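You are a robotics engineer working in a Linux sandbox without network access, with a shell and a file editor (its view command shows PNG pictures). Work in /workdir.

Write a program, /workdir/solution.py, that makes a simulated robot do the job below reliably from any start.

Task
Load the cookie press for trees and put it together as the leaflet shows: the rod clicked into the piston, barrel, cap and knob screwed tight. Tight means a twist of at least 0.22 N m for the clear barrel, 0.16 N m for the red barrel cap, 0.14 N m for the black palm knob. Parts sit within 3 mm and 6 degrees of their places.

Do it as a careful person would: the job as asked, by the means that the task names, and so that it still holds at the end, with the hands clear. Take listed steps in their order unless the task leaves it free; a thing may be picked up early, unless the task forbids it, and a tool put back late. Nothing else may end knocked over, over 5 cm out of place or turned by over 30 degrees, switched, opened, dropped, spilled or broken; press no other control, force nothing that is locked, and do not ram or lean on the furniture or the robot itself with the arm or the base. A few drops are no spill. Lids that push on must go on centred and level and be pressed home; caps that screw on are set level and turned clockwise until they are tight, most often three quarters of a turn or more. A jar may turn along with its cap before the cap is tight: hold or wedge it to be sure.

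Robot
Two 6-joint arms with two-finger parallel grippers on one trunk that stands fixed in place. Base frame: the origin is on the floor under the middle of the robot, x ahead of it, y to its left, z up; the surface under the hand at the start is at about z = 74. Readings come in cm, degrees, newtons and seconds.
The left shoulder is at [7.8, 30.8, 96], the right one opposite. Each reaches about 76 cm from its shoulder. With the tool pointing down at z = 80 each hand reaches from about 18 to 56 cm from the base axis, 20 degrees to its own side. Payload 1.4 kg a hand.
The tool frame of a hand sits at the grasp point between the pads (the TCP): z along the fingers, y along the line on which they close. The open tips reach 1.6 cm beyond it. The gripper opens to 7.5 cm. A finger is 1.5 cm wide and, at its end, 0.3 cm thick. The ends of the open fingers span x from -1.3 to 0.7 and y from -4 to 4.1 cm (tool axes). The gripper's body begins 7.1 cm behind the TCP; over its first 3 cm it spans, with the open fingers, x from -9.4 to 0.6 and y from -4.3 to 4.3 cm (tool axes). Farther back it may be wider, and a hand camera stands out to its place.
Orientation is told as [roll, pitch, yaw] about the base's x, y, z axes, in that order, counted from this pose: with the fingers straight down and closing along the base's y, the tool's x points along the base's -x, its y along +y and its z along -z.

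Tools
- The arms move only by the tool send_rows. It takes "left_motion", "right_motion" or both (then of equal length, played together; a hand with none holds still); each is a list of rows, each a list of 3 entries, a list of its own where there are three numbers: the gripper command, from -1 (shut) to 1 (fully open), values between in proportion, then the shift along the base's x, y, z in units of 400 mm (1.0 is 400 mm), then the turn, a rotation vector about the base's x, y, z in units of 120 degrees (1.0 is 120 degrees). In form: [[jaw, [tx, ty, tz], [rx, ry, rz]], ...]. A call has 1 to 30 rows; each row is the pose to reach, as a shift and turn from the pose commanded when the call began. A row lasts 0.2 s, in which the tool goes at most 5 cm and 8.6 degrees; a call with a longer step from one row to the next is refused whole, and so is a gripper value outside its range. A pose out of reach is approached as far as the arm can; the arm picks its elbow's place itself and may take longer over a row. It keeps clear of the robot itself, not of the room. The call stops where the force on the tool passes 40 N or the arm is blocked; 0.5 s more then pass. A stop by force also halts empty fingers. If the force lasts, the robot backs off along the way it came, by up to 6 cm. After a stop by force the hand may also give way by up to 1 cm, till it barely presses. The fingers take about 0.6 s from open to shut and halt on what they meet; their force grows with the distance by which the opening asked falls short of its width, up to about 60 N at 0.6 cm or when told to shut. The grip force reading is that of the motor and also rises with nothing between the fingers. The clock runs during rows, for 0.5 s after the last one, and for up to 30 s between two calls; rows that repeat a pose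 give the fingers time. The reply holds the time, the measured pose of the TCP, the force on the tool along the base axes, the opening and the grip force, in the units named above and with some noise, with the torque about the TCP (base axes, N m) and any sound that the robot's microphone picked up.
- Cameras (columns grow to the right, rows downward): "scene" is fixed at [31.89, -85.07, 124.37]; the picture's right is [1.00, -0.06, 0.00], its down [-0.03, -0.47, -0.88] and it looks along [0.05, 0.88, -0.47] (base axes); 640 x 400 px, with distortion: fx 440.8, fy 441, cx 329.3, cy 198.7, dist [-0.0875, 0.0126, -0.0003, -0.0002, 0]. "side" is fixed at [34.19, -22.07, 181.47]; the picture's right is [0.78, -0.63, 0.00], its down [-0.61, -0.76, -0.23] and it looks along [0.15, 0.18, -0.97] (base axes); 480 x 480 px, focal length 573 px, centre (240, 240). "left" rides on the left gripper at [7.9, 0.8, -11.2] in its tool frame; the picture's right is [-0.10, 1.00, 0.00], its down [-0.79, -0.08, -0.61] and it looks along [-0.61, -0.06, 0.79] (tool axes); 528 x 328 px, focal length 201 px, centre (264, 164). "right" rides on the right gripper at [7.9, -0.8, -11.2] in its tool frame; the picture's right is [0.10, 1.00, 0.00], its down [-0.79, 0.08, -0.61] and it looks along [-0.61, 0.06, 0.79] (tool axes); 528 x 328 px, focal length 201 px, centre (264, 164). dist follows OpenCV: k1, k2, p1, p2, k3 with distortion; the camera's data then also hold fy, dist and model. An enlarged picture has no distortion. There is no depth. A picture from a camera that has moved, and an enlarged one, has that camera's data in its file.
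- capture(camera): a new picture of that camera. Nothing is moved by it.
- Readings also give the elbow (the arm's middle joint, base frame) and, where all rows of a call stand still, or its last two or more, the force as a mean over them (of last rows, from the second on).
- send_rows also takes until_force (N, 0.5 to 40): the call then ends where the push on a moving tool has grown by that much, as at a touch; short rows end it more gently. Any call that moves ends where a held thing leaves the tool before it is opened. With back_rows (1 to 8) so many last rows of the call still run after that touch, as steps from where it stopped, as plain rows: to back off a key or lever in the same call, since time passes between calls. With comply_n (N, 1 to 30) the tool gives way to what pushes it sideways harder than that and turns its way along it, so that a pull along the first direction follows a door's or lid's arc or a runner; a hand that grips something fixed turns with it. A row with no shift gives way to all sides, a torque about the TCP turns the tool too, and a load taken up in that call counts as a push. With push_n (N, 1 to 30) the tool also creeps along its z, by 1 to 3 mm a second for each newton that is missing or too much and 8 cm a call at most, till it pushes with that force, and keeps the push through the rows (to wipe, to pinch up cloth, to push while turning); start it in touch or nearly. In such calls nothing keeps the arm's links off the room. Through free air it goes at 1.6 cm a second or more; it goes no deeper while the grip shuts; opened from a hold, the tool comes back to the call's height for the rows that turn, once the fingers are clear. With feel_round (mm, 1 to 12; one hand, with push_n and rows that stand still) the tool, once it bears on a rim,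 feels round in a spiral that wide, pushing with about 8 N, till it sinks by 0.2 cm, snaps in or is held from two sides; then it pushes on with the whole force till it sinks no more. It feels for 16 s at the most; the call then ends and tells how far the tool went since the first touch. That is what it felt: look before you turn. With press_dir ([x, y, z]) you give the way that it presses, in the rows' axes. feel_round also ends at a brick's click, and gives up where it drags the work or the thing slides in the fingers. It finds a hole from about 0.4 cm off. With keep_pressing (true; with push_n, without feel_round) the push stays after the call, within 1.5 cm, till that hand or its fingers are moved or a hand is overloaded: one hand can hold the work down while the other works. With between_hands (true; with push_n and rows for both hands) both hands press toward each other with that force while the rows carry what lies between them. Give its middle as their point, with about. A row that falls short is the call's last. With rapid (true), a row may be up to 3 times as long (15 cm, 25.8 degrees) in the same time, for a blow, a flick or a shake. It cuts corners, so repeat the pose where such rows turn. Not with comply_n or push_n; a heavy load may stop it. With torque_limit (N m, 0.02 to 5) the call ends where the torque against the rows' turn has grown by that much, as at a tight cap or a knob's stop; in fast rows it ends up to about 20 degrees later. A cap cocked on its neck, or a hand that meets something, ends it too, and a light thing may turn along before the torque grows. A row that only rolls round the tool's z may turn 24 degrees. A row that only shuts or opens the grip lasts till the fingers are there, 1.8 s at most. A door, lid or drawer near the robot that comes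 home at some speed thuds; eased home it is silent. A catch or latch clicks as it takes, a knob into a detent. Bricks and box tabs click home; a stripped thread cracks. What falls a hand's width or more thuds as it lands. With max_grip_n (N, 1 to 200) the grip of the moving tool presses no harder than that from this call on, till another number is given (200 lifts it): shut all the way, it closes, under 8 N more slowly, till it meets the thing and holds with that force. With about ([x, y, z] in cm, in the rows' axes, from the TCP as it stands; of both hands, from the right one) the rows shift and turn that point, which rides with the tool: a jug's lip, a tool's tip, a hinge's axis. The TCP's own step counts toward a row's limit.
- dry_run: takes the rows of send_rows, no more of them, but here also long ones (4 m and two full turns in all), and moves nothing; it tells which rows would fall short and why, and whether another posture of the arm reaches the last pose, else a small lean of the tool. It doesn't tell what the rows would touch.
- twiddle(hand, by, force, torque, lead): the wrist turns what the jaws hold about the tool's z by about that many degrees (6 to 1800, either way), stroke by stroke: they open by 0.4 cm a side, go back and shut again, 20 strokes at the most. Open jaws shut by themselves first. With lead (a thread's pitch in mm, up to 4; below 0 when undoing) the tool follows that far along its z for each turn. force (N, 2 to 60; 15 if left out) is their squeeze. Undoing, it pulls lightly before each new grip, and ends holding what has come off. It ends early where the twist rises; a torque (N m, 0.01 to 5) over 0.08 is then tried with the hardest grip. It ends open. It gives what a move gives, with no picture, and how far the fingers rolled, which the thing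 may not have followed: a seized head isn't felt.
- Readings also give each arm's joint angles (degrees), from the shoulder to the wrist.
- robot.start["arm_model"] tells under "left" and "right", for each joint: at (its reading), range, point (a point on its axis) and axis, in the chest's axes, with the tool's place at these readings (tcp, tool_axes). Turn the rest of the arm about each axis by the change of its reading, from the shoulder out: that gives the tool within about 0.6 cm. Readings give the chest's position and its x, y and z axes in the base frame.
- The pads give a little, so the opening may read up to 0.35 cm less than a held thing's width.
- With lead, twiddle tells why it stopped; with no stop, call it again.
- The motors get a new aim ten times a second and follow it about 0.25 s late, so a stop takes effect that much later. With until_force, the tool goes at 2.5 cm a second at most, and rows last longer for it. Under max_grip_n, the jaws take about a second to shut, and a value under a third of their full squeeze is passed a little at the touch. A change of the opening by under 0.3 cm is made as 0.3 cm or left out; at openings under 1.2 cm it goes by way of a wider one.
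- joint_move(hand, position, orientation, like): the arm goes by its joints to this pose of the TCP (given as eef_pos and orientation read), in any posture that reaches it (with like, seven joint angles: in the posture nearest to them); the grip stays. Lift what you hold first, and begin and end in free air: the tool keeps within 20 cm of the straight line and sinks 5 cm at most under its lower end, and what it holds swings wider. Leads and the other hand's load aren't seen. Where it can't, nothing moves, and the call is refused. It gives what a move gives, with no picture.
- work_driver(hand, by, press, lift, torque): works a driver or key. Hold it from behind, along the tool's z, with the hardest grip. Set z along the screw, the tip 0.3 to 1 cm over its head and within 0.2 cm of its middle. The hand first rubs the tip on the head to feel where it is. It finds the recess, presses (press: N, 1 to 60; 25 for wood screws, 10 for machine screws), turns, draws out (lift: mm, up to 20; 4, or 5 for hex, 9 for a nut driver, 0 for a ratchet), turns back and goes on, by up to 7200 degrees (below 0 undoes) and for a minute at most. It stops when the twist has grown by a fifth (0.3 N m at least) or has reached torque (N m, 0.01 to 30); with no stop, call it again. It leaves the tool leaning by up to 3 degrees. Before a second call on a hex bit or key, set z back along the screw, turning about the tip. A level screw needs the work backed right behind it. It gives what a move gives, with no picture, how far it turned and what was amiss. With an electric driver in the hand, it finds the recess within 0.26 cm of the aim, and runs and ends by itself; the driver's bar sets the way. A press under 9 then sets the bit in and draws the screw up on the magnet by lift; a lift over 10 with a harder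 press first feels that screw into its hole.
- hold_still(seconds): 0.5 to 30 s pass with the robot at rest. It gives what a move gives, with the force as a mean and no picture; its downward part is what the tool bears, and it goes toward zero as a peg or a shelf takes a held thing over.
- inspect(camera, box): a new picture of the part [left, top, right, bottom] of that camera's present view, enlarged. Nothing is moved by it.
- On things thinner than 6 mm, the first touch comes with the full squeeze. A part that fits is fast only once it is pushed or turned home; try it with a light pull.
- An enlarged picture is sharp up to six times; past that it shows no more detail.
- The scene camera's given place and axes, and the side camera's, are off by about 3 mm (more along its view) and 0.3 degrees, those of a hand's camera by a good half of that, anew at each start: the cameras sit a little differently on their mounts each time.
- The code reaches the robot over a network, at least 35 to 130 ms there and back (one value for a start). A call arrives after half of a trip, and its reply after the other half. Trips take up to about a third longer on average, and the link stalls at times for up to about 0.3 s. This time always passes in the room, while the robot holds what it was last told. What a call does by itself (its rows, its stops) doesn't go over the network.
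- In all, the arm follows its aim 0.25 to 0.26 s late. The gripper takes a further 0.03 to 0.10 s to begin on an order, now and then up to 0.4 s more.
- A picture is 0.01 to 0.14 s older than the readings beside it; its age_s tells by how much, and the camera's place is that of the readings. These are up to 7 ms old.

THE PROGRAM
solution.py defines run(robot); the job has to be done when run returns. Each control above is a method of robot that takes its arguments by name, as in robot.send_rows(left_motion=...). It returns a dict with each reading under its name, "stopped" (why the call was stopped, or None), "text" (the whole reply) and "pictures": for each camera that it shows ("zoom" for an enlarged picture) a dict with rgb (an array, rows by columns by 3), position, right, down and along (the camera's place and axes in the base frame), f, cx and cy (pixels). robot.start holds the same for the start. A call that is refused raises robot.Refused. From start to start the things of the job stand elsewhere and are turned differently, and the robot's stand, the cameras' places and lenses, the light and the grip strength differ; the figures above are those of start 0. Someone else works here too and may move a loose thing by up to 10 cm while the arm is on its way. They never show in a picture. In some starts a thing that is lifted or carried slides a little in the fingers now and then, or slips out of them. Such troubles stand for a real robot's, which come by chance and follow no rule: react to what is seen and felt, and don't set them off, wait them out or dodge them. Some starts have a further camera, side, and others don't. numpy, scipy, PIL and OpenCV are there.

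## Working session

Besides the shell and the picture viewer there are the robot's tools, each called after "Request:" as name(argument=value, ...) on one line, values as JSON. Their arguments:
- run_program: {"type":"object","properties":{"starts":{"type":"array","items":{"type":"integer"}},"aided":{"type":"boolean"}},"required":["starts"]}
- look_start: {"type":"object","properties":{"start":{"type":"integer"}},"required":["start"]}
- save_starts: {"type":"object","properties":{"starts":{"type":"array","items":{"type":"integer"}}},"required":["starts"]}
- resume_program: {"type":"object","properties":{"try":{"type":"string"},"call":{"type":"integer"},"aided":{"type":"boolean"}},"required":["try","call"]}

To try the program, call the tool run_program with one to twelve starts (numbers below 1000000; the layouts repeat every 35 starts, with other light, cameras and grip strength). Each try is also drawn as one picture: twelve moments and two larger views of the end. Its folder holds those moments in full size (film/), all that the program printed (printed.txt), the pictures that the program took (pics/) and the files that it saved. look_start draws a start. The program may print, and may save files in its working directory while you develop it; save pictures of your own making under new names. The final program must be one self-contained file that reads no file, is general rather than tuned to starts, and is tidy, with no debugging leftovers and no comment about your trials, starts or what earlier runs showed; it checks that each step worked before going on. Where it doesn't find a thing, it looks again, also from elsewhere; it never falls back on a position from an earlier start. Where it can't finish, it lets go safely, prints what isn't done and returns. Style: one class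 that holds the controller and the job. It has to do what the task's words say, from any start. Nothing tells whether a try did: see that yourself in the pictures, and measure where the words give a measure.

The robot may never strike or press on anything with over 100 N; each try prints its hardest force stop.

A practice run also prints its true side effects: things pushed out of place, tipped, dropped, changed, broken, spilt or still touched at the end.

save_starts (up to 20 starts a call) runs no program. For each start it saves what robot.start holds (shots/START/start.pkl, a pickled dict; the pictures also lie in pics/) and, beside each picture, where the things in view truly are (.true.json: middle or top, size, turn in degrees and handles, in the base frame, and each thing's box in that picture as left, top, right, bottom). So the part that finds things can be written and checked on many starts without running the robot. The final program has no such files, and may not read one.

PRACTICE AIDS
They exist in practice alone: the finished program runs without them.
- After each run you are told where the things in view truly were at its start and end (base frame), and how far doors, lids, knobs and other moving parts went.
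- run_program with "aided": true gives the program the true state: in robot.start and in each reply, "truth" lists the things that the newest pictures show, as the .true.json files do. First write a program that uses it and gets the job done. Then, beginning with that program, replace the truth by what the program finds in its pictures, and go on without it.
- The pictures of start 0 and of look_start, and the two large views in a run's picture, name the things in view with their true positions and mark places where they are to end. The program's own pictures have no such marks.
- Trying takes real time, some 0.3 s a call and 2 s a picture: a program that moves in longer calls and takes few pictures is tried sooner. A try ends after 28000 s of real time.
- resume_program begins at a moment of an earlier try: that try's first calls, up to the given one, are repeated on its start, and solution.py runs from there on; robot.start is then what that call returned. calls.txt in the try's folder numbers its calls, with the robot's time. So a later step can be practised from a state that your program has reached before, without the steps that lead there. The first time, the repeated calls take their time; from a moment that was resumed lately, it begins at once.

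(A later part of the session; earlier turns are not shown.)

```bash
cd /workdir; cat src/p4_core.py src/p5a_route.py
```

```text
# ---------------------------------------------------------------- the controller and the job

class CookiePress:
    """Finds the parts, keeps track of them and puts the press together with both arms."""

    def __init__(self, robot):
        self.robot = robot
        self.cov = np.zeros((0, 0))
        self.table = np.zeros(GRID.shape[:2], bool)
        self.fallen = set()
        self.barrel_top = np.zeros(3)  # the way its upper end points, once that has been felt
        self.turns_left = {}
        self.arms, self.frames = {}, {}
        for hand in HANDS:
            arm = arm_geometry(robot.start["arm_model"][hand], robot.start["chest position"])
            arm.error, arm.slot = ARM_TYPICAL.copy(), self.new_slot(ARM_SPREAD)
            arm.angles, arm.jaw, arm.held = None, 1.0, None
            self.arms[hand] = arm
        self.note(robot.start)
        for arm in self.arms.values():
            arm.aim = arm.read
        for camera, picture in robot.start["pictures"].items():
            view = as_view(picture)
            if camera in HANDS:
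                mount = compose(invert(self.arms[camera].read), view.pose)
                self.add(camera + " camera", camera, mount, [0.18] * 3 + [0.2 * DEG] * 3)
            else:
                self.add(camera + " camera", None, view.pose, [0.4] * 3 + [0.3 * DEG] * 3)
            frame = self.frames[camera + " camera"]
            frame.mount, frame.view = frame.pose, view

    # ---- the filter

    def new_slot(self, spread):
        size = len(self.cov)
        self.cov = np.pad(self.cov, (0, len(spread)))
        self.cov[size:, size:] = np.diag(np.square(spread))
        return slice(size, len(self.cov))

    def add(self, name, parent, pose, spread):
        """Starts to track a frame afresh; its pose and spread are given in its parent's frame."""
        slot = self.frames[name].slot if name in self.frames else self.new_slot(spread)
        self.cov[slot], self.cov[:, slot] = 0, 0
        self.frames[name] = Record(parent=parent, pose=pose, slot=slot, shape=SHAPES.get(name))
        self.loosen(name, spread)

    def forget(self, name):
        """The part is no longer where it was thought to be."""
        self.attach(name, None)
        self.frames[name].shape = None

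    def loosen(self, name, spread):
        slot = self.frames[name].slot
        self.cov[slot, slot] += np.diag(np.square(spread))

    def locate(self, name):
        """A frame's pose in the room, and how small changes of the filter's state move it."""
        jacobian = np.zeros((6, len(self.cov)))
        if name is None:
            return (np.zeros(3), np.eye(3)), jacobian
        if name in HANDS:
            arm = self.arms[name]
            pose, jacobian[:, arm.slot] = true_tool(arm, arm.angles)
            return pose, jacobian
        frame = self.frames[name]
        base, jacobian = self.locate(frame.parent)
        pose = compose(base, frame.pose)
        jacobian = lever(pose[0] - base[0]) @ jacobian
        jacobian[:, frame.slot] += both(base[1])
        return pose, jacobian

    def pose(self, name):
        return self.locate(name)[0]

    def root(self, name):
        """The part at the bottom of a part's stack, or the hand that holds that stack."""
        parent = self.frames[name].parent if name in self.frames else None
        return self.root(parent) if parent else name

    def relation(self, name, other):
        """How the filter's state moves a frame against another one, in the room's axes."""
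        (pose, jacobian), (base, base_jacobian) = self.locate(name), self.locate(other)
        return jacobian - lever(pose[0] - base[0]) @ base_jacobian

    def attach(self, name, parent):
        """From now on the frame moves with this parent."""
        frame, base = self.frames[name], self.pose(parent)
        change = np.eye(len(self.cov))
        change[frame.slot] = both(base[1].T) @ self.relation(name, parent)
        frame.pose, frame.parent = compose(invert(base), self.pose(name)), parent
        self.cov = change @ self.cov @ change.T

    def correct(self, rows, values, noise):
        """Takes in the measurement that rows times the state's error comes to these values."""
        gain = np.linalg.solve(rows @ self.cov @ rows.T + noise, rows @ self.cov).T
        self.cov = self.cov - gain @ rows @ self.cov
        self.cov = (self.cov + self.cov.T) / 2
        change = gain @ values
        for arm in self.arms.values():
            arm.error += change[arm.slot]
        for frame in self.frames.values():
            frame.pose = nudged(frame.pose, change[frame.slot])

    def note(self, reply):
        """Keeps a reply's readings; the play in an arm that has moved is partly new."""
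        self.reading = reply
        for hand, arm in self.arms.items():
            R = Rotation.from_euler("xyz", reply[hand + "_orientation"], degrees=True).as_matrix()
            arm.read = np.array(reply[hand + "_eef_pos"], float), R @ TOOL_DOWN
            arm.opening = reply[hand + "_gripper_width"]
            arm.force = np.array(reply[hand + "_contact_force"], float)
            angles, before = solve_joints(arm, *arm.read)[0], arm.angles
            moved = 0 if before is None else abs(angles - before).max()
            if moved > 0.15 * DEG:
                play = arm.slot.start + np.arange(12, 18)
                kept = 0.92 * np.exp(-moved / (20 * DEG))
                arm.error[12:18] *= kept
                self.cov[play] *= kept
                self.cov[:, play] *= kept
                self.cov[play, play] += (1 - kept ** 2) * PLAY ** 2
            arm.angles = angles

    # ---- looking

    def parts(self):
        """The things whose places are known."""
        return [name for name, frame in self.frames.items() if frame.shape
                and (self.root(name) in HANDS or self.frames[self.root(name)].shape)]

    def stack(self, name):
        """A part and all that is joined to it."""
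        return [other for other in self.parts() if self.root(other) == self.root(name)]

    def hidden(self, eye, points, name):
        """Which points other parts or the robot hide from the eye."""
        covered = pierced(TORSO_BLOCK, points, eye)
        for other in self.parts():
            if other != name:
                p, R = self.pose(other)
                covered |= blocked(SHAPES[other], (points - p) @ R, (eye - p) @ R)
        for hand, arm in self.arms.items():
            p, R = self.pose(hand)
            local, local_eye = (points - p) @ R, (eye - p) @ R
            covered |= pierced(PALM, local, local_eye) | pierced(WRIST, local, local_eye)
            for mirror in ([1, 1, 1], [1, -1, 1]):
                inner = [0, arm.opening / 2, 0]
                covered |= pierced(FINGER, local * mirror - inner, local_eye * mirror - inner)
            joints = linkage(arm, arm.angles).points
            covered |= grazed(np.linspace(joints[:4], joints[1:5], 7).reshape(-1, 3), 4.5, points, eye)
        return covered

    def snap(self, camera, window=None):
        """A new picture, whole or of a window, placed where its camera truly is."""
        if window is None:
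            picture = self.robot.capture(camera=camera)["pictures"][camera]
        else:
            picture = self.robot.inspect(camera=camera, box=window)["pictures"]["zoom"]
        view = as_view(picture)
        view.camera = camera + " camera"
        if camera in HANDS:
            read = compose(view.pose, invert(self.frames[view.camera].mount))
            self.arms[camera].angles = solve_joints(self.arms[camera], *read)[0]
        view.pose = self.pose(view.camera)
        return view

    def close_up(self, camera, name):
        """An enlarged picture of a part, or None if the camera can't see enough of it."""
        view, pose = self.frames[camera + " camera"].view, self.pose(name)
        view.pose = self.pose(camera + " camera")
        edges = visible_outline(view, SHAPES[name], pose,
                                lambda points: self.hidden(view.pose[0], points, name), 120)
        if edges.share < 0.35:
            return None
        relation, model = self.relation(name, camera + " camera"), edge_model(view, edges, pose)
        motion = model.motion[..., :6] @ relation
        margin = 2 + 2.5 * np.sqrt(dot(motion @ self.cov, motion).mean(0))
        offsets = model.pixels - view.centre
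        pixels = view.centre + offsets * (1 + view.bulge * dot(offsets, offsets)[:, None] / view.f ** 2)
        low, high = pixels.min(0) - margin, pixels.max(0) + margin
        extra = np.maximum(view.size / 6 - (high - low), 0) / 2
        window = np.r_[np.maximum(low - extra, 0), np.minimum(high + extra, view.size)]
        return self.snap(camera, [int(round(edge)) for edge in window])

    def fit(self, view, name):
        """How well a thing fits a picture near its expected place; None if it is out of sight."""
        view.pose, relation = self.pose(view.camera), self.relation(name, view.camera)
        return fit_outline(view, SHAPES[name], self.pose(name), relation @ self.cov @ relation.T,
                           lambda points: self.hidden(view.pose[0], points, name))

    def measure(self, view, name):
        """Corrects the filter by a thing in a picture. False if the picture does not show it
        where it should, None if it is out of sight."""
        fit = self.fit(view, name)
        if fit is None:
            return None
        if fit.support < 0.45 + fit.surprise / 100 or name == "disc" and fit.match < 0.2:
            return False
        rows, values, noise = as_measurement(fit, self.pose(name)[0] - view.pose[0])
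        self.correct(rows @ self.relation(name, view.camera), values, noise)
        return True

    def look(self, camera, name):
        view = self.close_up(camera, name)
        return view and self.measure(view, name)

    # ---- moving

    def play(self, hand, poses, start, **options):
        """Sends tool poses, as the arm reads them, as rows counted from the start pose."""
        arm = self.arms[hand]
        while poses:
            rows = []
            for p, R in poses[:30]:
                shift, spin = (p - start[0]) / 40, turn_vector(R @ start[1].T) / (120 * DEG)
                if np.linalg.norm(spin) > 1.4:
                    break
                rows.append([float(arm.jaw), shift.tolist(), spin.tolist()])
            self.note(self.robot.send_rows(**{hand + "_motion": rows}, **options))
            end, poses = poses[len(rows) - 1], poses[len(rows):]
            arm.aim = arm.aim[0] + end[0] - start[0], end[1] @ start[1].T @ arm.aim[1]
            start, stopped = end, self.reading["stopped"]
            if stopped:
                arm.aim = arm.read
            self.mind_load(hand)
            if stopped:
                return False
        return True

    def mind_load(self, hand):
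        """Notices when a part has left the fingers."""
        arm = self.arms[hand]
        if arm.held and self.reading["stopped"]:
            self.note(self.robot.hold_still(seconds=1))
        if arm.held and arm.opening < 0.75 * arm.width:
            name, arm.held = arm.held, None
            self.forget(name)
            self.fallen.add(name)
            raise Trouble(f"the {name} slipped out of the {hand} hand")

    def follow(self, hand, path, pace, **options):
        """Goes through closely spaced joint readings by about pace cm a row. False if stopped."""
        arm = self.arms[hand]
        chain = linkage(arm, path)
        start = chain.p[0], chain.R[0]
        turns = np.linalg.norm(turn_vector(chain.R[1:] @ chain.R[:-1].transpose(0, 2, 1)), axis=1)
        steps = np.maximum(np.linalg.norm(np.diff(chain.p, axis=0), axis=1) / pace, turns / (7.5 * DEG))
        progress = np.r_[0, np.cumsum(steps + 1e-9)]
        rows = np.arange(int(progress[-1] + 2.5))
        speed = np.minimum(np.minimum(rows + 1, rows[::-1] + 1) / 2.2, 1)
        marks = np.cumsum(speed) / speed.sum() * progress[-1]
        chain = linkage(arm, np.stack([np.interp(marks, progress, a) for a in path.T], 1))
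        return self.play(hand, list(zip(chain.p, chain.R)), start, **options)

    def line(self, hand, start, goal, count=12):
        """Joint readings and spare reach along the straight way between two true poses."""
        p, R = zip(*(blend(start, goal, share) for share in np.linspace(0, 1, count)))
        return joint_readings(self.arms[hand], np.array(p), np.array(R))

    def glide(self, hand, goal, pace=2.0, **options):
        return self.follow(hand, self.line(hand, self.pose(hand), goal)[0], pace, **options)

    def shift(self, hand, by, pace=2.0, **options):
        return self.glide(hand, shifted(self.pose(hand), by), pace, **options)

    def settle(self, hand, goal, tolerance, vertical=0.4):
        """Works against the joints' friction till the tool is at the goal; its height counts less."""
        for _ in range(10):
            if np.linalg.norm((goal[0] - self.pose(hand)[0]) * [1, 1, vertical]) < tolerance:
                break
            self.glide(hand, goal)

    def relax(self, hand):
        """Takes back whatever the arm has been told beyond the place where it is."""
        arm = self.arms[hand]
        aim = solve_joints(arm, *arm.aim)[0]
        if abs(aim - arm.angles).max() > 0.6 * DEG:
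            self.follow(hand, np.linspace(aim, arm.angles, 6), 2.5)

    def push(self, hand, force):
        """Presses straight down with about this force until the hand is relaxed."""
        arm = self.arms[hand]
        goal = pressing(arm, arm.angles, -force * UP)
        return self.follow(hand, np.linspace(solve_joints(arm, *arm.aim)[0], goal, 6), 1.5)

    def set_jaw(self, hand, opening, force=None):
        """Opens or shuts the fingers where the hand stands."""
        arm = self.arms[hand]
        arm.jaw = 2 * min(opening, FULL_OPENING) / FULL_OPENING - 1
        self.play(hand, [arm.read] * 2, arm.read, **({"max_grip_n": force} if force else {}))

    # ---- keeping clear

    def carried(self, hand, opening=None):
        """The spheres of a gripper and of what it holds, in the tool's frame."""
        back = invert(self.pose(hand))
        load = [body_spheres(SHAPES[name], compose(back, self.pose(name))) for name in self.stack(hand)]
        return np.vstack([hand_spheres(self.arms[hand].opening if opening is None else opening)] + load)

    def clearance(self, hand, path, carried, ignore=()):
        """The least gap that the arm leaves to its surroundings at each of these joint readings."""
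        centres, radii = arm_spheres(self.arms[hand], path, carried)
        gaps = np.minimum(2 * (centres[..., 2] - radii - TABLE_Z), 6)
        solids = [bulk(SHAPES[name], self.pose(name)) for name in self.parts()
                  if name not in ignore and self.root(name) != hand]
        for solid in solids + [TORSO]:
            reach = np.linalg.norm(solid.half) + 5 + radii
            near = np.square(centres - solid.centre).sum(-1) < reach ** 2
            gaps[near] = np.minimum(gaps[near], distance(solid, centres[near]) - radii[near.nonzero()[1]])
        other = other_hand(hand)
        if other in ignore:
            return gaps.min(1)
        spheres = arm_spheres(self.arms[other], self.arms[other].angles[None],
                              hand_spheres(self.arms[other].opening))
        return np.minimum(gaps.min(1), gaps_to(spheres, centres, radii))

    def leeway(self, hand, angles, spare):
        """How far joint readings stay from the ends of their ranges and of the reach, in degrees."""
        low, high = self.arms[hand].limits.T
        return np.minimum(np.minimum(angles - low, high - angles).min(-1) / DEG, 6 * (spare - 0.4))

    def route(self, hand, goal):
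        """The joint readings on a short way to the goal that keeps well clear of everything."""
        arm, start = self.arms[hand], self.pose(hand)
        low, high = arm.limits.T + [[3 * DEG], [-3 * DEG]]
        low[2] = 15 * DEG
        carried, end = self.carried(hand), joint_readings(arm, *goal)[0]
        best = None
        for lift, inward in ((None, 0), (0, 0), (4, 0), (8, 0), (13, 0), (19, 0), (6, 8), (13, 8),
                             (20, 8), (13, 16), (24, 16)):
            stops = [arm.angles, end]
            if lift is not None:
                height = max(start[0][2], goal[0][2]) + lift
                tops = [shifted(pose, (height - pose[0][2]) * UP
                                + inward * unit((arm.foot - pose[0]) * [1, 1, 0]))
                        for pose in (start, goal)]
                over = np.vstack([self.line(hand, start, tops[0], 4)[0][1:],
                                  self.line(hand, tops[1], goal, 4)[0][:-1]])
                stops[1:1] = np.clip(over, low, high)
            path = np.vstack([np.linspace(a, b, int(abs(b - a).max() / (2.5 * DEG)) + 1, endpoint=False)
                              for a, b in zip(stops, stops[1:])] + [end])
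            gaps = self.clearance(hand, path, carried)
            gone = np.r_[0, np.cumsum(np.linalg.norm(np.diff(linkage(arm, path).p, axis=0), axis=1))]
            wanted = np.minimum(np.minimum(gaps[0] + gone / 4, gaps[-1] + (gone[-1] - gone) / 4), 3)
            lack = np.maximum(wanted - gaps, 0).max()
            cost = gone[-1] + 40 * lack + 1000 * (gaps.min() < min(0.5, gaps[0] - 0.1, gaps[-1] - 0.1))
            if best is None or cost < best[0]:
                best = cost, path
            if lack < 0.05:
                break
        if best[0] > 1000:
            raise Trouble(f"the {hand} arm finds no free way")
        return best[1]

    def travel(self, hand, goal):
        pace = 3.5 if self.arms[hand].held else 4.7
        if not self.follow(hand, self.route(hand, goal), pace):
            raise Trouble(f"the {hand} arm was stopped on its way: {self.reading['stopped']}")

    def park(self, hand):
        """Takes an idle hand out of the way, to its own side."""
        home = station(hand, *HOME)
        if np.linalg.norm(self.pose(hand)[0] - home[0]) > 4:
            self.travel(hand, home)

    def retreat(self, hand):
        """Backs a hand away from whatever is round its fingers."""
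        p, R = self.pose(hand)
        if R[2, 2] > -0.6 and not self.arms[hand].held and self.gap_at(p) < 1 and p[2] > TABLE_Z + 5:
            return self.shift(hand, -7 * R[:, 2])
        spheres = self.carried(hand)
        lowest = p[2] + (spheres[:, :3] @ R[2] - spheres[:, 3]).min()
        near = [bulk(SHAPES[name], self.pose(name)) for name in self.parts()
                if self.root(name) != hand and not SHAPES[name].flat]
        tops = [solid.centre[2] + solid.half[0] * np.hypot(*solid.axes[:2, 2]) + solid.half[1] * abs(solid.axes[2, 2])
                for solid in near if np.linalg.norm((solid.centre - p)[:2]) < 6]
        rise = max(tops + [TABLE_Z + 2]) + 2 - lowest
        return rise < 0.5 or self.shift(hand, rise * UP)
```

```bash
cd /workdir; cat src/p5b_find.py src/p6_grasp.py
```

```text
    # ---- finding things

    def gap_at(self, points, ignore=()):
        """How far each point is from the nearest thing."""
        return np.min([distance(bulk(SHAPES[name], self.pose(name)), points)
                       for name in self.parts() if name not in ignore] + [distance(TORSO, points)], 0)

    def suppose(self, view, name, centre, R, slack):
        """Tracks a thing or its stack afresh, as showing in the picture where this place of its
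        middle would. The slack tells how far it may be from resting level there."""
        shape, root = SHAPES[name], self.root(name)
        pose = centre - R[:, 2] * shape.height / 2, R
        if root != name:
            pose = compose(pose, compose(invert(self.pose(name)), self.pose(root)))
        self.add(root, None, pose, [6, 6, 0.03 + slack, 0.004 + slack / 4, 0.004 + slack / 4, 0.1])
        across = along(centre - view.pose[0])[:, :2].T
        rows = across @ (lever(R[:, 2] * shape.height / 2) @ self.relation(name, view.camera))[:3]
        self.correct(rows, np.zeros(2), np.eye(2) * (1 if shape.flat else 0.4) ** 2)

    def rating(self, view, name, guess):
        """How well a guess at a thing's place fits a picture."""
        self.suppose(view, name, *guess)
        fit = self.fit(view, name)
        self.forget(self.root(name))
        return 0 if fit is None or fit.match < 0.35 else fit.support - fit.surprise / 200 - 0.08 * guess[2]

    def hints(self, name):
        """Where other things suggest that the middle of this one is, and how it is turned."""
        known = self.parts()
        if name == "rod" and "holder" in known:
            return [(self.on_axis("holder", 6.1), np.eye(3))]
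        if name == "rack" and "disc" in known:
            centre = self.pose("disc")[0] * [1, 1, 0]
            ends = [self.pose(end)[0] - centre for end in ("star", "heart") if end in known]
            return [(centre + (TABLE_Z + 0.3) * UP, turn(np.arctan2(y, x) * UP)) for x, y, _ in ends]
        return []

    def seek(self, view, name):
        """Searches a picture for a thing whose place is unknown, and takes a closer look."""
        shape, eye = SHAPES[name], self.pose(view.camera)[0]

        def usable(centres):
            return ~self.hidden(eye, centres, name) & (self.gap_at(centres) > shape.half.min() / 2)

        view.pose = self.pose(view.camera)
        if self.root(name) == name:
            guesses = sightings(view, shape, rests(name, name in self.fallen), usable) + self.hints(name)
        else:
            height = self.height(name, self.root(name)) + shape.height / 2
            guesses = sightings(view, shape, [(height, np.eye(3))], usable)
        ratings = [self.rating(view, name, (*guess, 0)) for guess in guesses]
        for k in np.argsort(ratings)[:-3:-1]:
            if ratings[k] < 0.3:
                break
            centre, R = guesses[k]
            self.suppose(view, name, centre, R, 0.5)
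            close = self.close_up(view.camera.split()[0], name) or view
            variants = [(centre, R, 0), (centre, R, 1)]
            scores = [self.rating(close, name, variant) for variant in variants]
            if max(scores) > 0.55:
                self.suppose(view, name, *variants[np.argmax(scores)])
                if self.measure(close, name):
                    return
                self.forget(self.root(name))

    def scan(self, camera):
        """Measures the things in a camera's view, and seeks those whose places are unknown."""
        view = self.snap(camera)
        roots = [name for name in self.parts() if self.root(name) == name]
        for root in roots:
            self.loosen(root, [0.03, 0.03, 0, 0, 0, 0])
        fits = {name: self.fit(view, name) for root in roots for name in self.stack(root)}
        clearest = sorted(filter(fits.get, fits), key=lambda name: -fits[name].support * fits[name].share)
        seen = {name: self.measure(view, name) for name in clearest}
        gone = {root: self.pose(root) for root in roots
                if missed([seen.get(name) for name in self.stack(root)])
                and missed([self.look(camera, name) for name in self.stack(root)])}
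        for root in gone:
            self.forget(root)
        for name in SHAPES:
            if name not in self.parts():
                self.seek(view, name)
        for root in gone.keys() - self.parts():
            self.add(root, None, gone[root], [0.2, 0.2, 0.05, 0.01, 0.01, 0.02])
        if camera in HANDS and list(seen.values()).count(True) > 1:
            view.pose = self.pose(view.camera)
            self.table |= framed(view, GRID) & tinted(sample(view.colours, project(view, GRID)), "table")

    def vantages(self, lookouts):
        """Moves the hands from one lookout to the next, and yields each camera as it is ready."""
        for hand in HANDS:
            self.park(hand)
        yield "scene"
        for hand in HANDS:
            for lookout in lookouts:
                goal = station(hand, *lookout)
                if self.clearance(hand, joint_readings(self.arms[hand], *goal)[0][None], self.carried(hand)) > 2:
                    self.travel(hand, goal)
                    yield hand
            self.park(hand)

    def find(self, name):
        """Looks for a thing until its place is known: from where the cameras are, then from elsewhere."""
        if name in self.parts():
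            return
        for cameras in (HANDS + ("scene",), self.vantages(LOOKOUTS), self.vantages(LOOKOUTS[::-1])):
            for camera in cameras:
                self.scan(camera)
                if name in self.parts():
                    return
            self.fallen.add(name)
        raise Trouble(f"the {name} is nowhere to be seen")

    def free_spots(self, name, count):
        """Some places on the table, the best first, with room to set a part down and take it again."""
        rest = self.stack(name)
        own = np.min([distance(bulk(SHAPES[part], self.pose(part)), GRID) for part in rest], 0) < 2
        inland = ndimage.distance_transform_edt(ndimage.binary_closing(self.table | own, np.ones((2, 2))))
        room = np.minimum(self.gap_at(GRID + UP, rest), self.gap_at(GRID + 7 * UP, rest) - 2)
        near, far = np.sort([np.linalg.norm((GRID - arm.foot)[..., :2], axis=2)
                             for arm in self.arms.values()], 0)
        stretch = np.maximum(near - 37, 0) + np.maximum(far - 43, 0) + far / 10
        merit = np.minimum(room, 9) + np.minimum(inland, 7) - 0.7 * stretch
        merit[(inland < SHAPES[name].radius + 1.5) | (room < SHAPES[name].radius + 1.5)] = -np.inf
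        spots = []
        while len(spots) < count and merit.max() > -np.inf:
            spots.append(GRID.reshape(-1, 3)[merit.argmax()])
            merit[np.linalg.norm(GRID - spots[-1], axis=2) < 5] = -np.inf
        return spots

    # ---- taking and setting down

    def merits(self, hand, pose, grip, opening, rise, ignore):
        """How well the hand can come down by the rise to each spin of a grip on a part."""
        p, R = spun(pose, grip, SPINS)
        stages = [joint_readings(self.arms[hand], p + share * rise * UP, R) for share in (0, 0.4, 1)]
        leeway = np.min([self.leeway(hand, *stage) for stage in stages], 0)
        merit, usable = np.full(len(SPINS), -np.inf), np.flatnonzero(leeway > 3)
        if len(usable):
            spheres, ignore = hand_spheres(opening), [other_hand(hand), *ignore]
            gap = np.min([self.clearance(hand, angles[usable], spheres, ignore) for angles, _ in stages], 0)
            merit[usable] = (np.where(gap > 0.1, 2 * np.sqrt(np.clip(gap, 0, 2.5)), -np.inf)
                             + np.minimum(leeway[usable], 20) / 10
                             - abs(stages[0][0][usable, 4:]).sum(1) / 3)
        return merit

    def stance(self, hand, pose, hold, opening, rise, ignore):
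        """The merit of the best way to have a part at this pose with this hold, and the tool's
        pose in the part's frame for it."""
        merit = self.merits(hand, pose, invert(hold), opening, rise, ignore)
        return merit.max(), turned(invert(hold), np.zeros(3), turn(SPINS[merit.argmax()] * UP))

    def choose(self, name, pose, choices, goals):
        """The best hand and hold to take a part from this pose to one of the goals, or None.
        A goal is a pose, the rise above it that is needed, and the parts to be ignored there."""
        fit, plans = FITS[name], []
        ends = [pose, upended(SHAPES[name], pose)][:1 + fit.two_way]
        if name == "barrel":
            ends = [end for end in ends if end[1][:, 2] @ self.barrel_top > -0.3]
        near = self.stack(name) + {"rod": ["holder"], "barrel": ["ring", "disc"]}.get(name, [])
        opening = min(fit.width + 2, FULL_OPENING)
        for hand in HANDS:
            for rank, hold in enumerate(choices):
                takes = [self.stance(hand, end, hold, opening, 5, near) + (end,) for end in ends]
                merit, grip, end = max(takes, key=lambda take: take[0])
                for goal in goals if merit > -np.inf else ():
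                    there = self.stance(hand, goal[0], hold, fit.width + 1, goal[1], [name] + goal[2])[0]
                    plans.append(Record(merit=merit + there - 0.3 * rank, hand=hand, grip=grip,
                                        pose=end, opening=opening, near=near))
        return best(plans)

    def check(self, camera, *names):
        """Makes sure that a loose part or a stack is still about where it was, and measures it."""
        root, results = self.root(names[0]), []
        for eye, doubt in ((camera, 0.05), (camera, 0.5), ("scene", 0)):
            if doubt < 0.5 or missed(results):
                self.loosen(root, np.array([1, 1, 0.2, 0.03, 0.03, 0.1]) * doubt)
                results += [self.look(eye, name) for name in names]
            if True in results:
                return
        if missed(results):
            self.forget(root)
            raise Trouble(f"the {names[0]} is not where it was")

    def check_load(self, hand):
        """Measures how the held part sits in the fingers, in which it may have slid."""
        name = self.arms[hand].held
        for doubt in (0.04, 0.5):
            self.loosen(name, [doubt, 0.02, doubt, 0.005, doubt / 3, 0.005])
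            if any([self.look(hand, part) for part in self.stack(name)]):
                return
        raise Trouble(f"the {name} is not seen in the {hand} hand")

    def clasp(self, hand, width, squeeze):
        """Shuts the fingers on something that should be so wide."""
        arm = self.arms[hand]
        self.set_jaw(hand, 0, squeeze)
        if abs(arm.opening - width) > 0.45:
            raise Trouble(f"the {hand} hand shut to {arm.opening} cm instead of {width}")
        arm.width = arm.opening

    def take(self, name, plan):
        """Picks a part up as planned, looking at it anew on the way down."""
        hand, fit, frame = plan.hand, FITS[name], self.frames[name]
        frame.pose = plan.pose

        def above(rise):
            return shifted(compose(self.pose(name), plan.grip), rise * UP)

        self.park(other_hand(hand))
        self.set_jaw(hand, plan.opening)
        self.travel(hand, above(5))
        self.scan(hand)
        if self.frames[name] is not frame or not frame.shape:
            raise Trouble(f"the {name} has been moved")
        self.check(hand, name)
        self.look("scene", name)
        if self.clearance(hand, self.line(hand, above(5), above(0))[0], self.carried(hand), plan.near).min() < -0.3:
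            raise Trouble(f"something is in the way to the {name}")
        self.glide(hand, above(1.2))
        self.check(hand, name)
        self.glide(hand, above(0), 0.6)
        self.settle(hand, above(0), 0.15, 1.5 if name in ("disc", "piston", "cap") else 0.5)
        self.clasp(hand, fit.width, fit.squeeze)
        self.lift(hand, name, 5)

    def lift(self, hand, name, rise):
        """Lifts a part or a stack that the fingers have shut on."""
        self.attach(name, hand)
        self.arms[hand].held = name
        self.loosen(name, [0.1, 0.15, 0.1, 2 * DEG, 2 * DEG, 2 * DEG])
        self.shift(hand, rise * UP)
        self.check_load(hand)

    def let_go(self, hand, margin=1.2):
        """Opens the fingers by the margin; what they held stays where it is."""
        arm = self.arms[hand]
        self.relax(hand)
        if arm.held:
            self.attach(arm.held, None)
            self.loosen(arm.held, [0.15, 0.15, 0.1, DEG, DEG, DEG])
            arm.held = None
        self.set_jaw(hand, arm.opening + margin)

    def holding(self, hand, point, axis=UP):
        """The tool's pose that puts the held part's foot at the point, with its axis as given."""
        p, R = self.pose(self.arms[hand].held)
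        return shifted(turned(self.pose(hand), p, swing(R[:, 2], axis)), point - p)

    def bring(self, hand, goal, rise, ignore):
        """Carries the held part to so high above the goal."""
        arm = self.arms[hand]
        merit, grip = self.stance(hand, goal, self.frames[arm.held].pose, arm.width + 1, rise, ignore)
        if merit == -np.inf:
            raise Trouble(f"the {hand} hand can't bring the {arm.held} to its place")
        self.travel(hand, shifted(compose(goal, grip), rise * UP))
        self.check_load(hand)

    def set_down(self, hand, goal):
        """Puts the held part on the table at the goal."""
        arm, name, axis = self.arms[hand], self.arms[hand].held, goal[1][:, 2]
        self.bring(hand, goal, 3, [])
        self.glide(hand, self.holding(hand, goal[0] + 0.8 * UP, axis))
        self.check_load(hand)
        for _ in range(6):
            self.glide(hand, self.holding(hand, goal[0] - 0.25 * UP, axis), 0.4)
            if arm.force[2] > 1.5:
                break
        self.let_go(hand, 2)
        self.add(name, None, (np.r_[self.pose(name)[0][:2], goal[0][2]], goal[1]),
                 [0.3, 0.3, 0.03, 0.004, 0.004, 0.06 * (abs(axis[2]) < 0.5)])
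        if name == "barrel" and self.barrel_top.any():
            self.barrel_top = axis
        self.retreat(hand)
        self.check(hand, *self.stack(name))

    def layovers(self, name):
        """Poses in which a part can rest on the free table."""
        shape, poses = SHAPES[name], []
        for spot in self.free_spots(name, 8):
            poses.append((spot, np.eye(3)))
            for axis in heading(np.arange(0, 360, 45) * DEG) if name == "barrel" else ():
                poses.append((spot + shape.radius * UP - axis * shape.height / 2, along(axis)))
        return [pose for pose in poses
                if self.gap_at(body_spheres(shape, pose)[:, :3], self.stack(name)).min() > 1.5]

    def onward(self, name, pose, goal):
        """The merit of the best way on from a layover to the goal."""
        top, self.barrel_top = self.barrel_top, pose[1][:, 2] * self.barrel_top.any()
        plan = self.choose(name, pose, FITS[name].good, [goal])
        self.barrel_top = top
        return plan.merit if plan else -np.inf

    def serves(self, hand, goal):
        """Whether the part sits in the fingers in a way in which it can be brought to the goal."""
        arm = self.arms[hand]
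        shape, hold = SHAPES[arm.held], self.frames[arm.held].pose
        return (any(np.linalg.norm(middle(shape, hold) - middle(shape, good)) < 1.5
                    and angle_between(hold[1][:, 2], good[1][:, 2]) < 20 * DEG
                    for good in FITS[arm.held].good)
                and self.stance(hand, goal[0], hold, arm.width + 1, *goal[1:])[0] > -np.inf)

    def put_aside(self, hand, goal):
        """Sets the held part down where it can be taken with a better hold or by the other hand."""
        arm, plans = self.arms[hand], []
        for pose in self.layovers(arm.held):
            merit = self.stance(hand, pose, self.frames[arm.held].pose, arm.width + 2, 3, [])[0]
            if merit > -np.inf:
                plans.append(Record(merit=merit + max(self.onward(arm.held, pose, goal), -20), pose=pose))
        if not plans:
            raise Trouble(f"the {hand} hand can't set the {arm.held} down")
        self.set_down(hand, best(plans).pose)

    def fetch(self, name, goal):
        """Gets a part into a hand that can take it to the goal, if need be by way of the table."""
        for _ in range(7):
            hand = self.root(name)
            if hand in HANDS and self.serves(hand, goal):
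                return hand
            if hand in HANDS:
                self.put_aside(hand, goal)
                continue
            self.find(name)
            plan = self.choose(name, self.pose(name), FITS[name].good, [goal]) or self.choose(
                name, self.pose(name), FITS[name].spare,
                [(pose, 3, []) for pose in self.layovers(name) if self.onward(name, pose, goal) > -np.inf])
            if not plan:
                break
            self.take(name, plan)
        raise Trouble(f"no hand can take the {name}")
```

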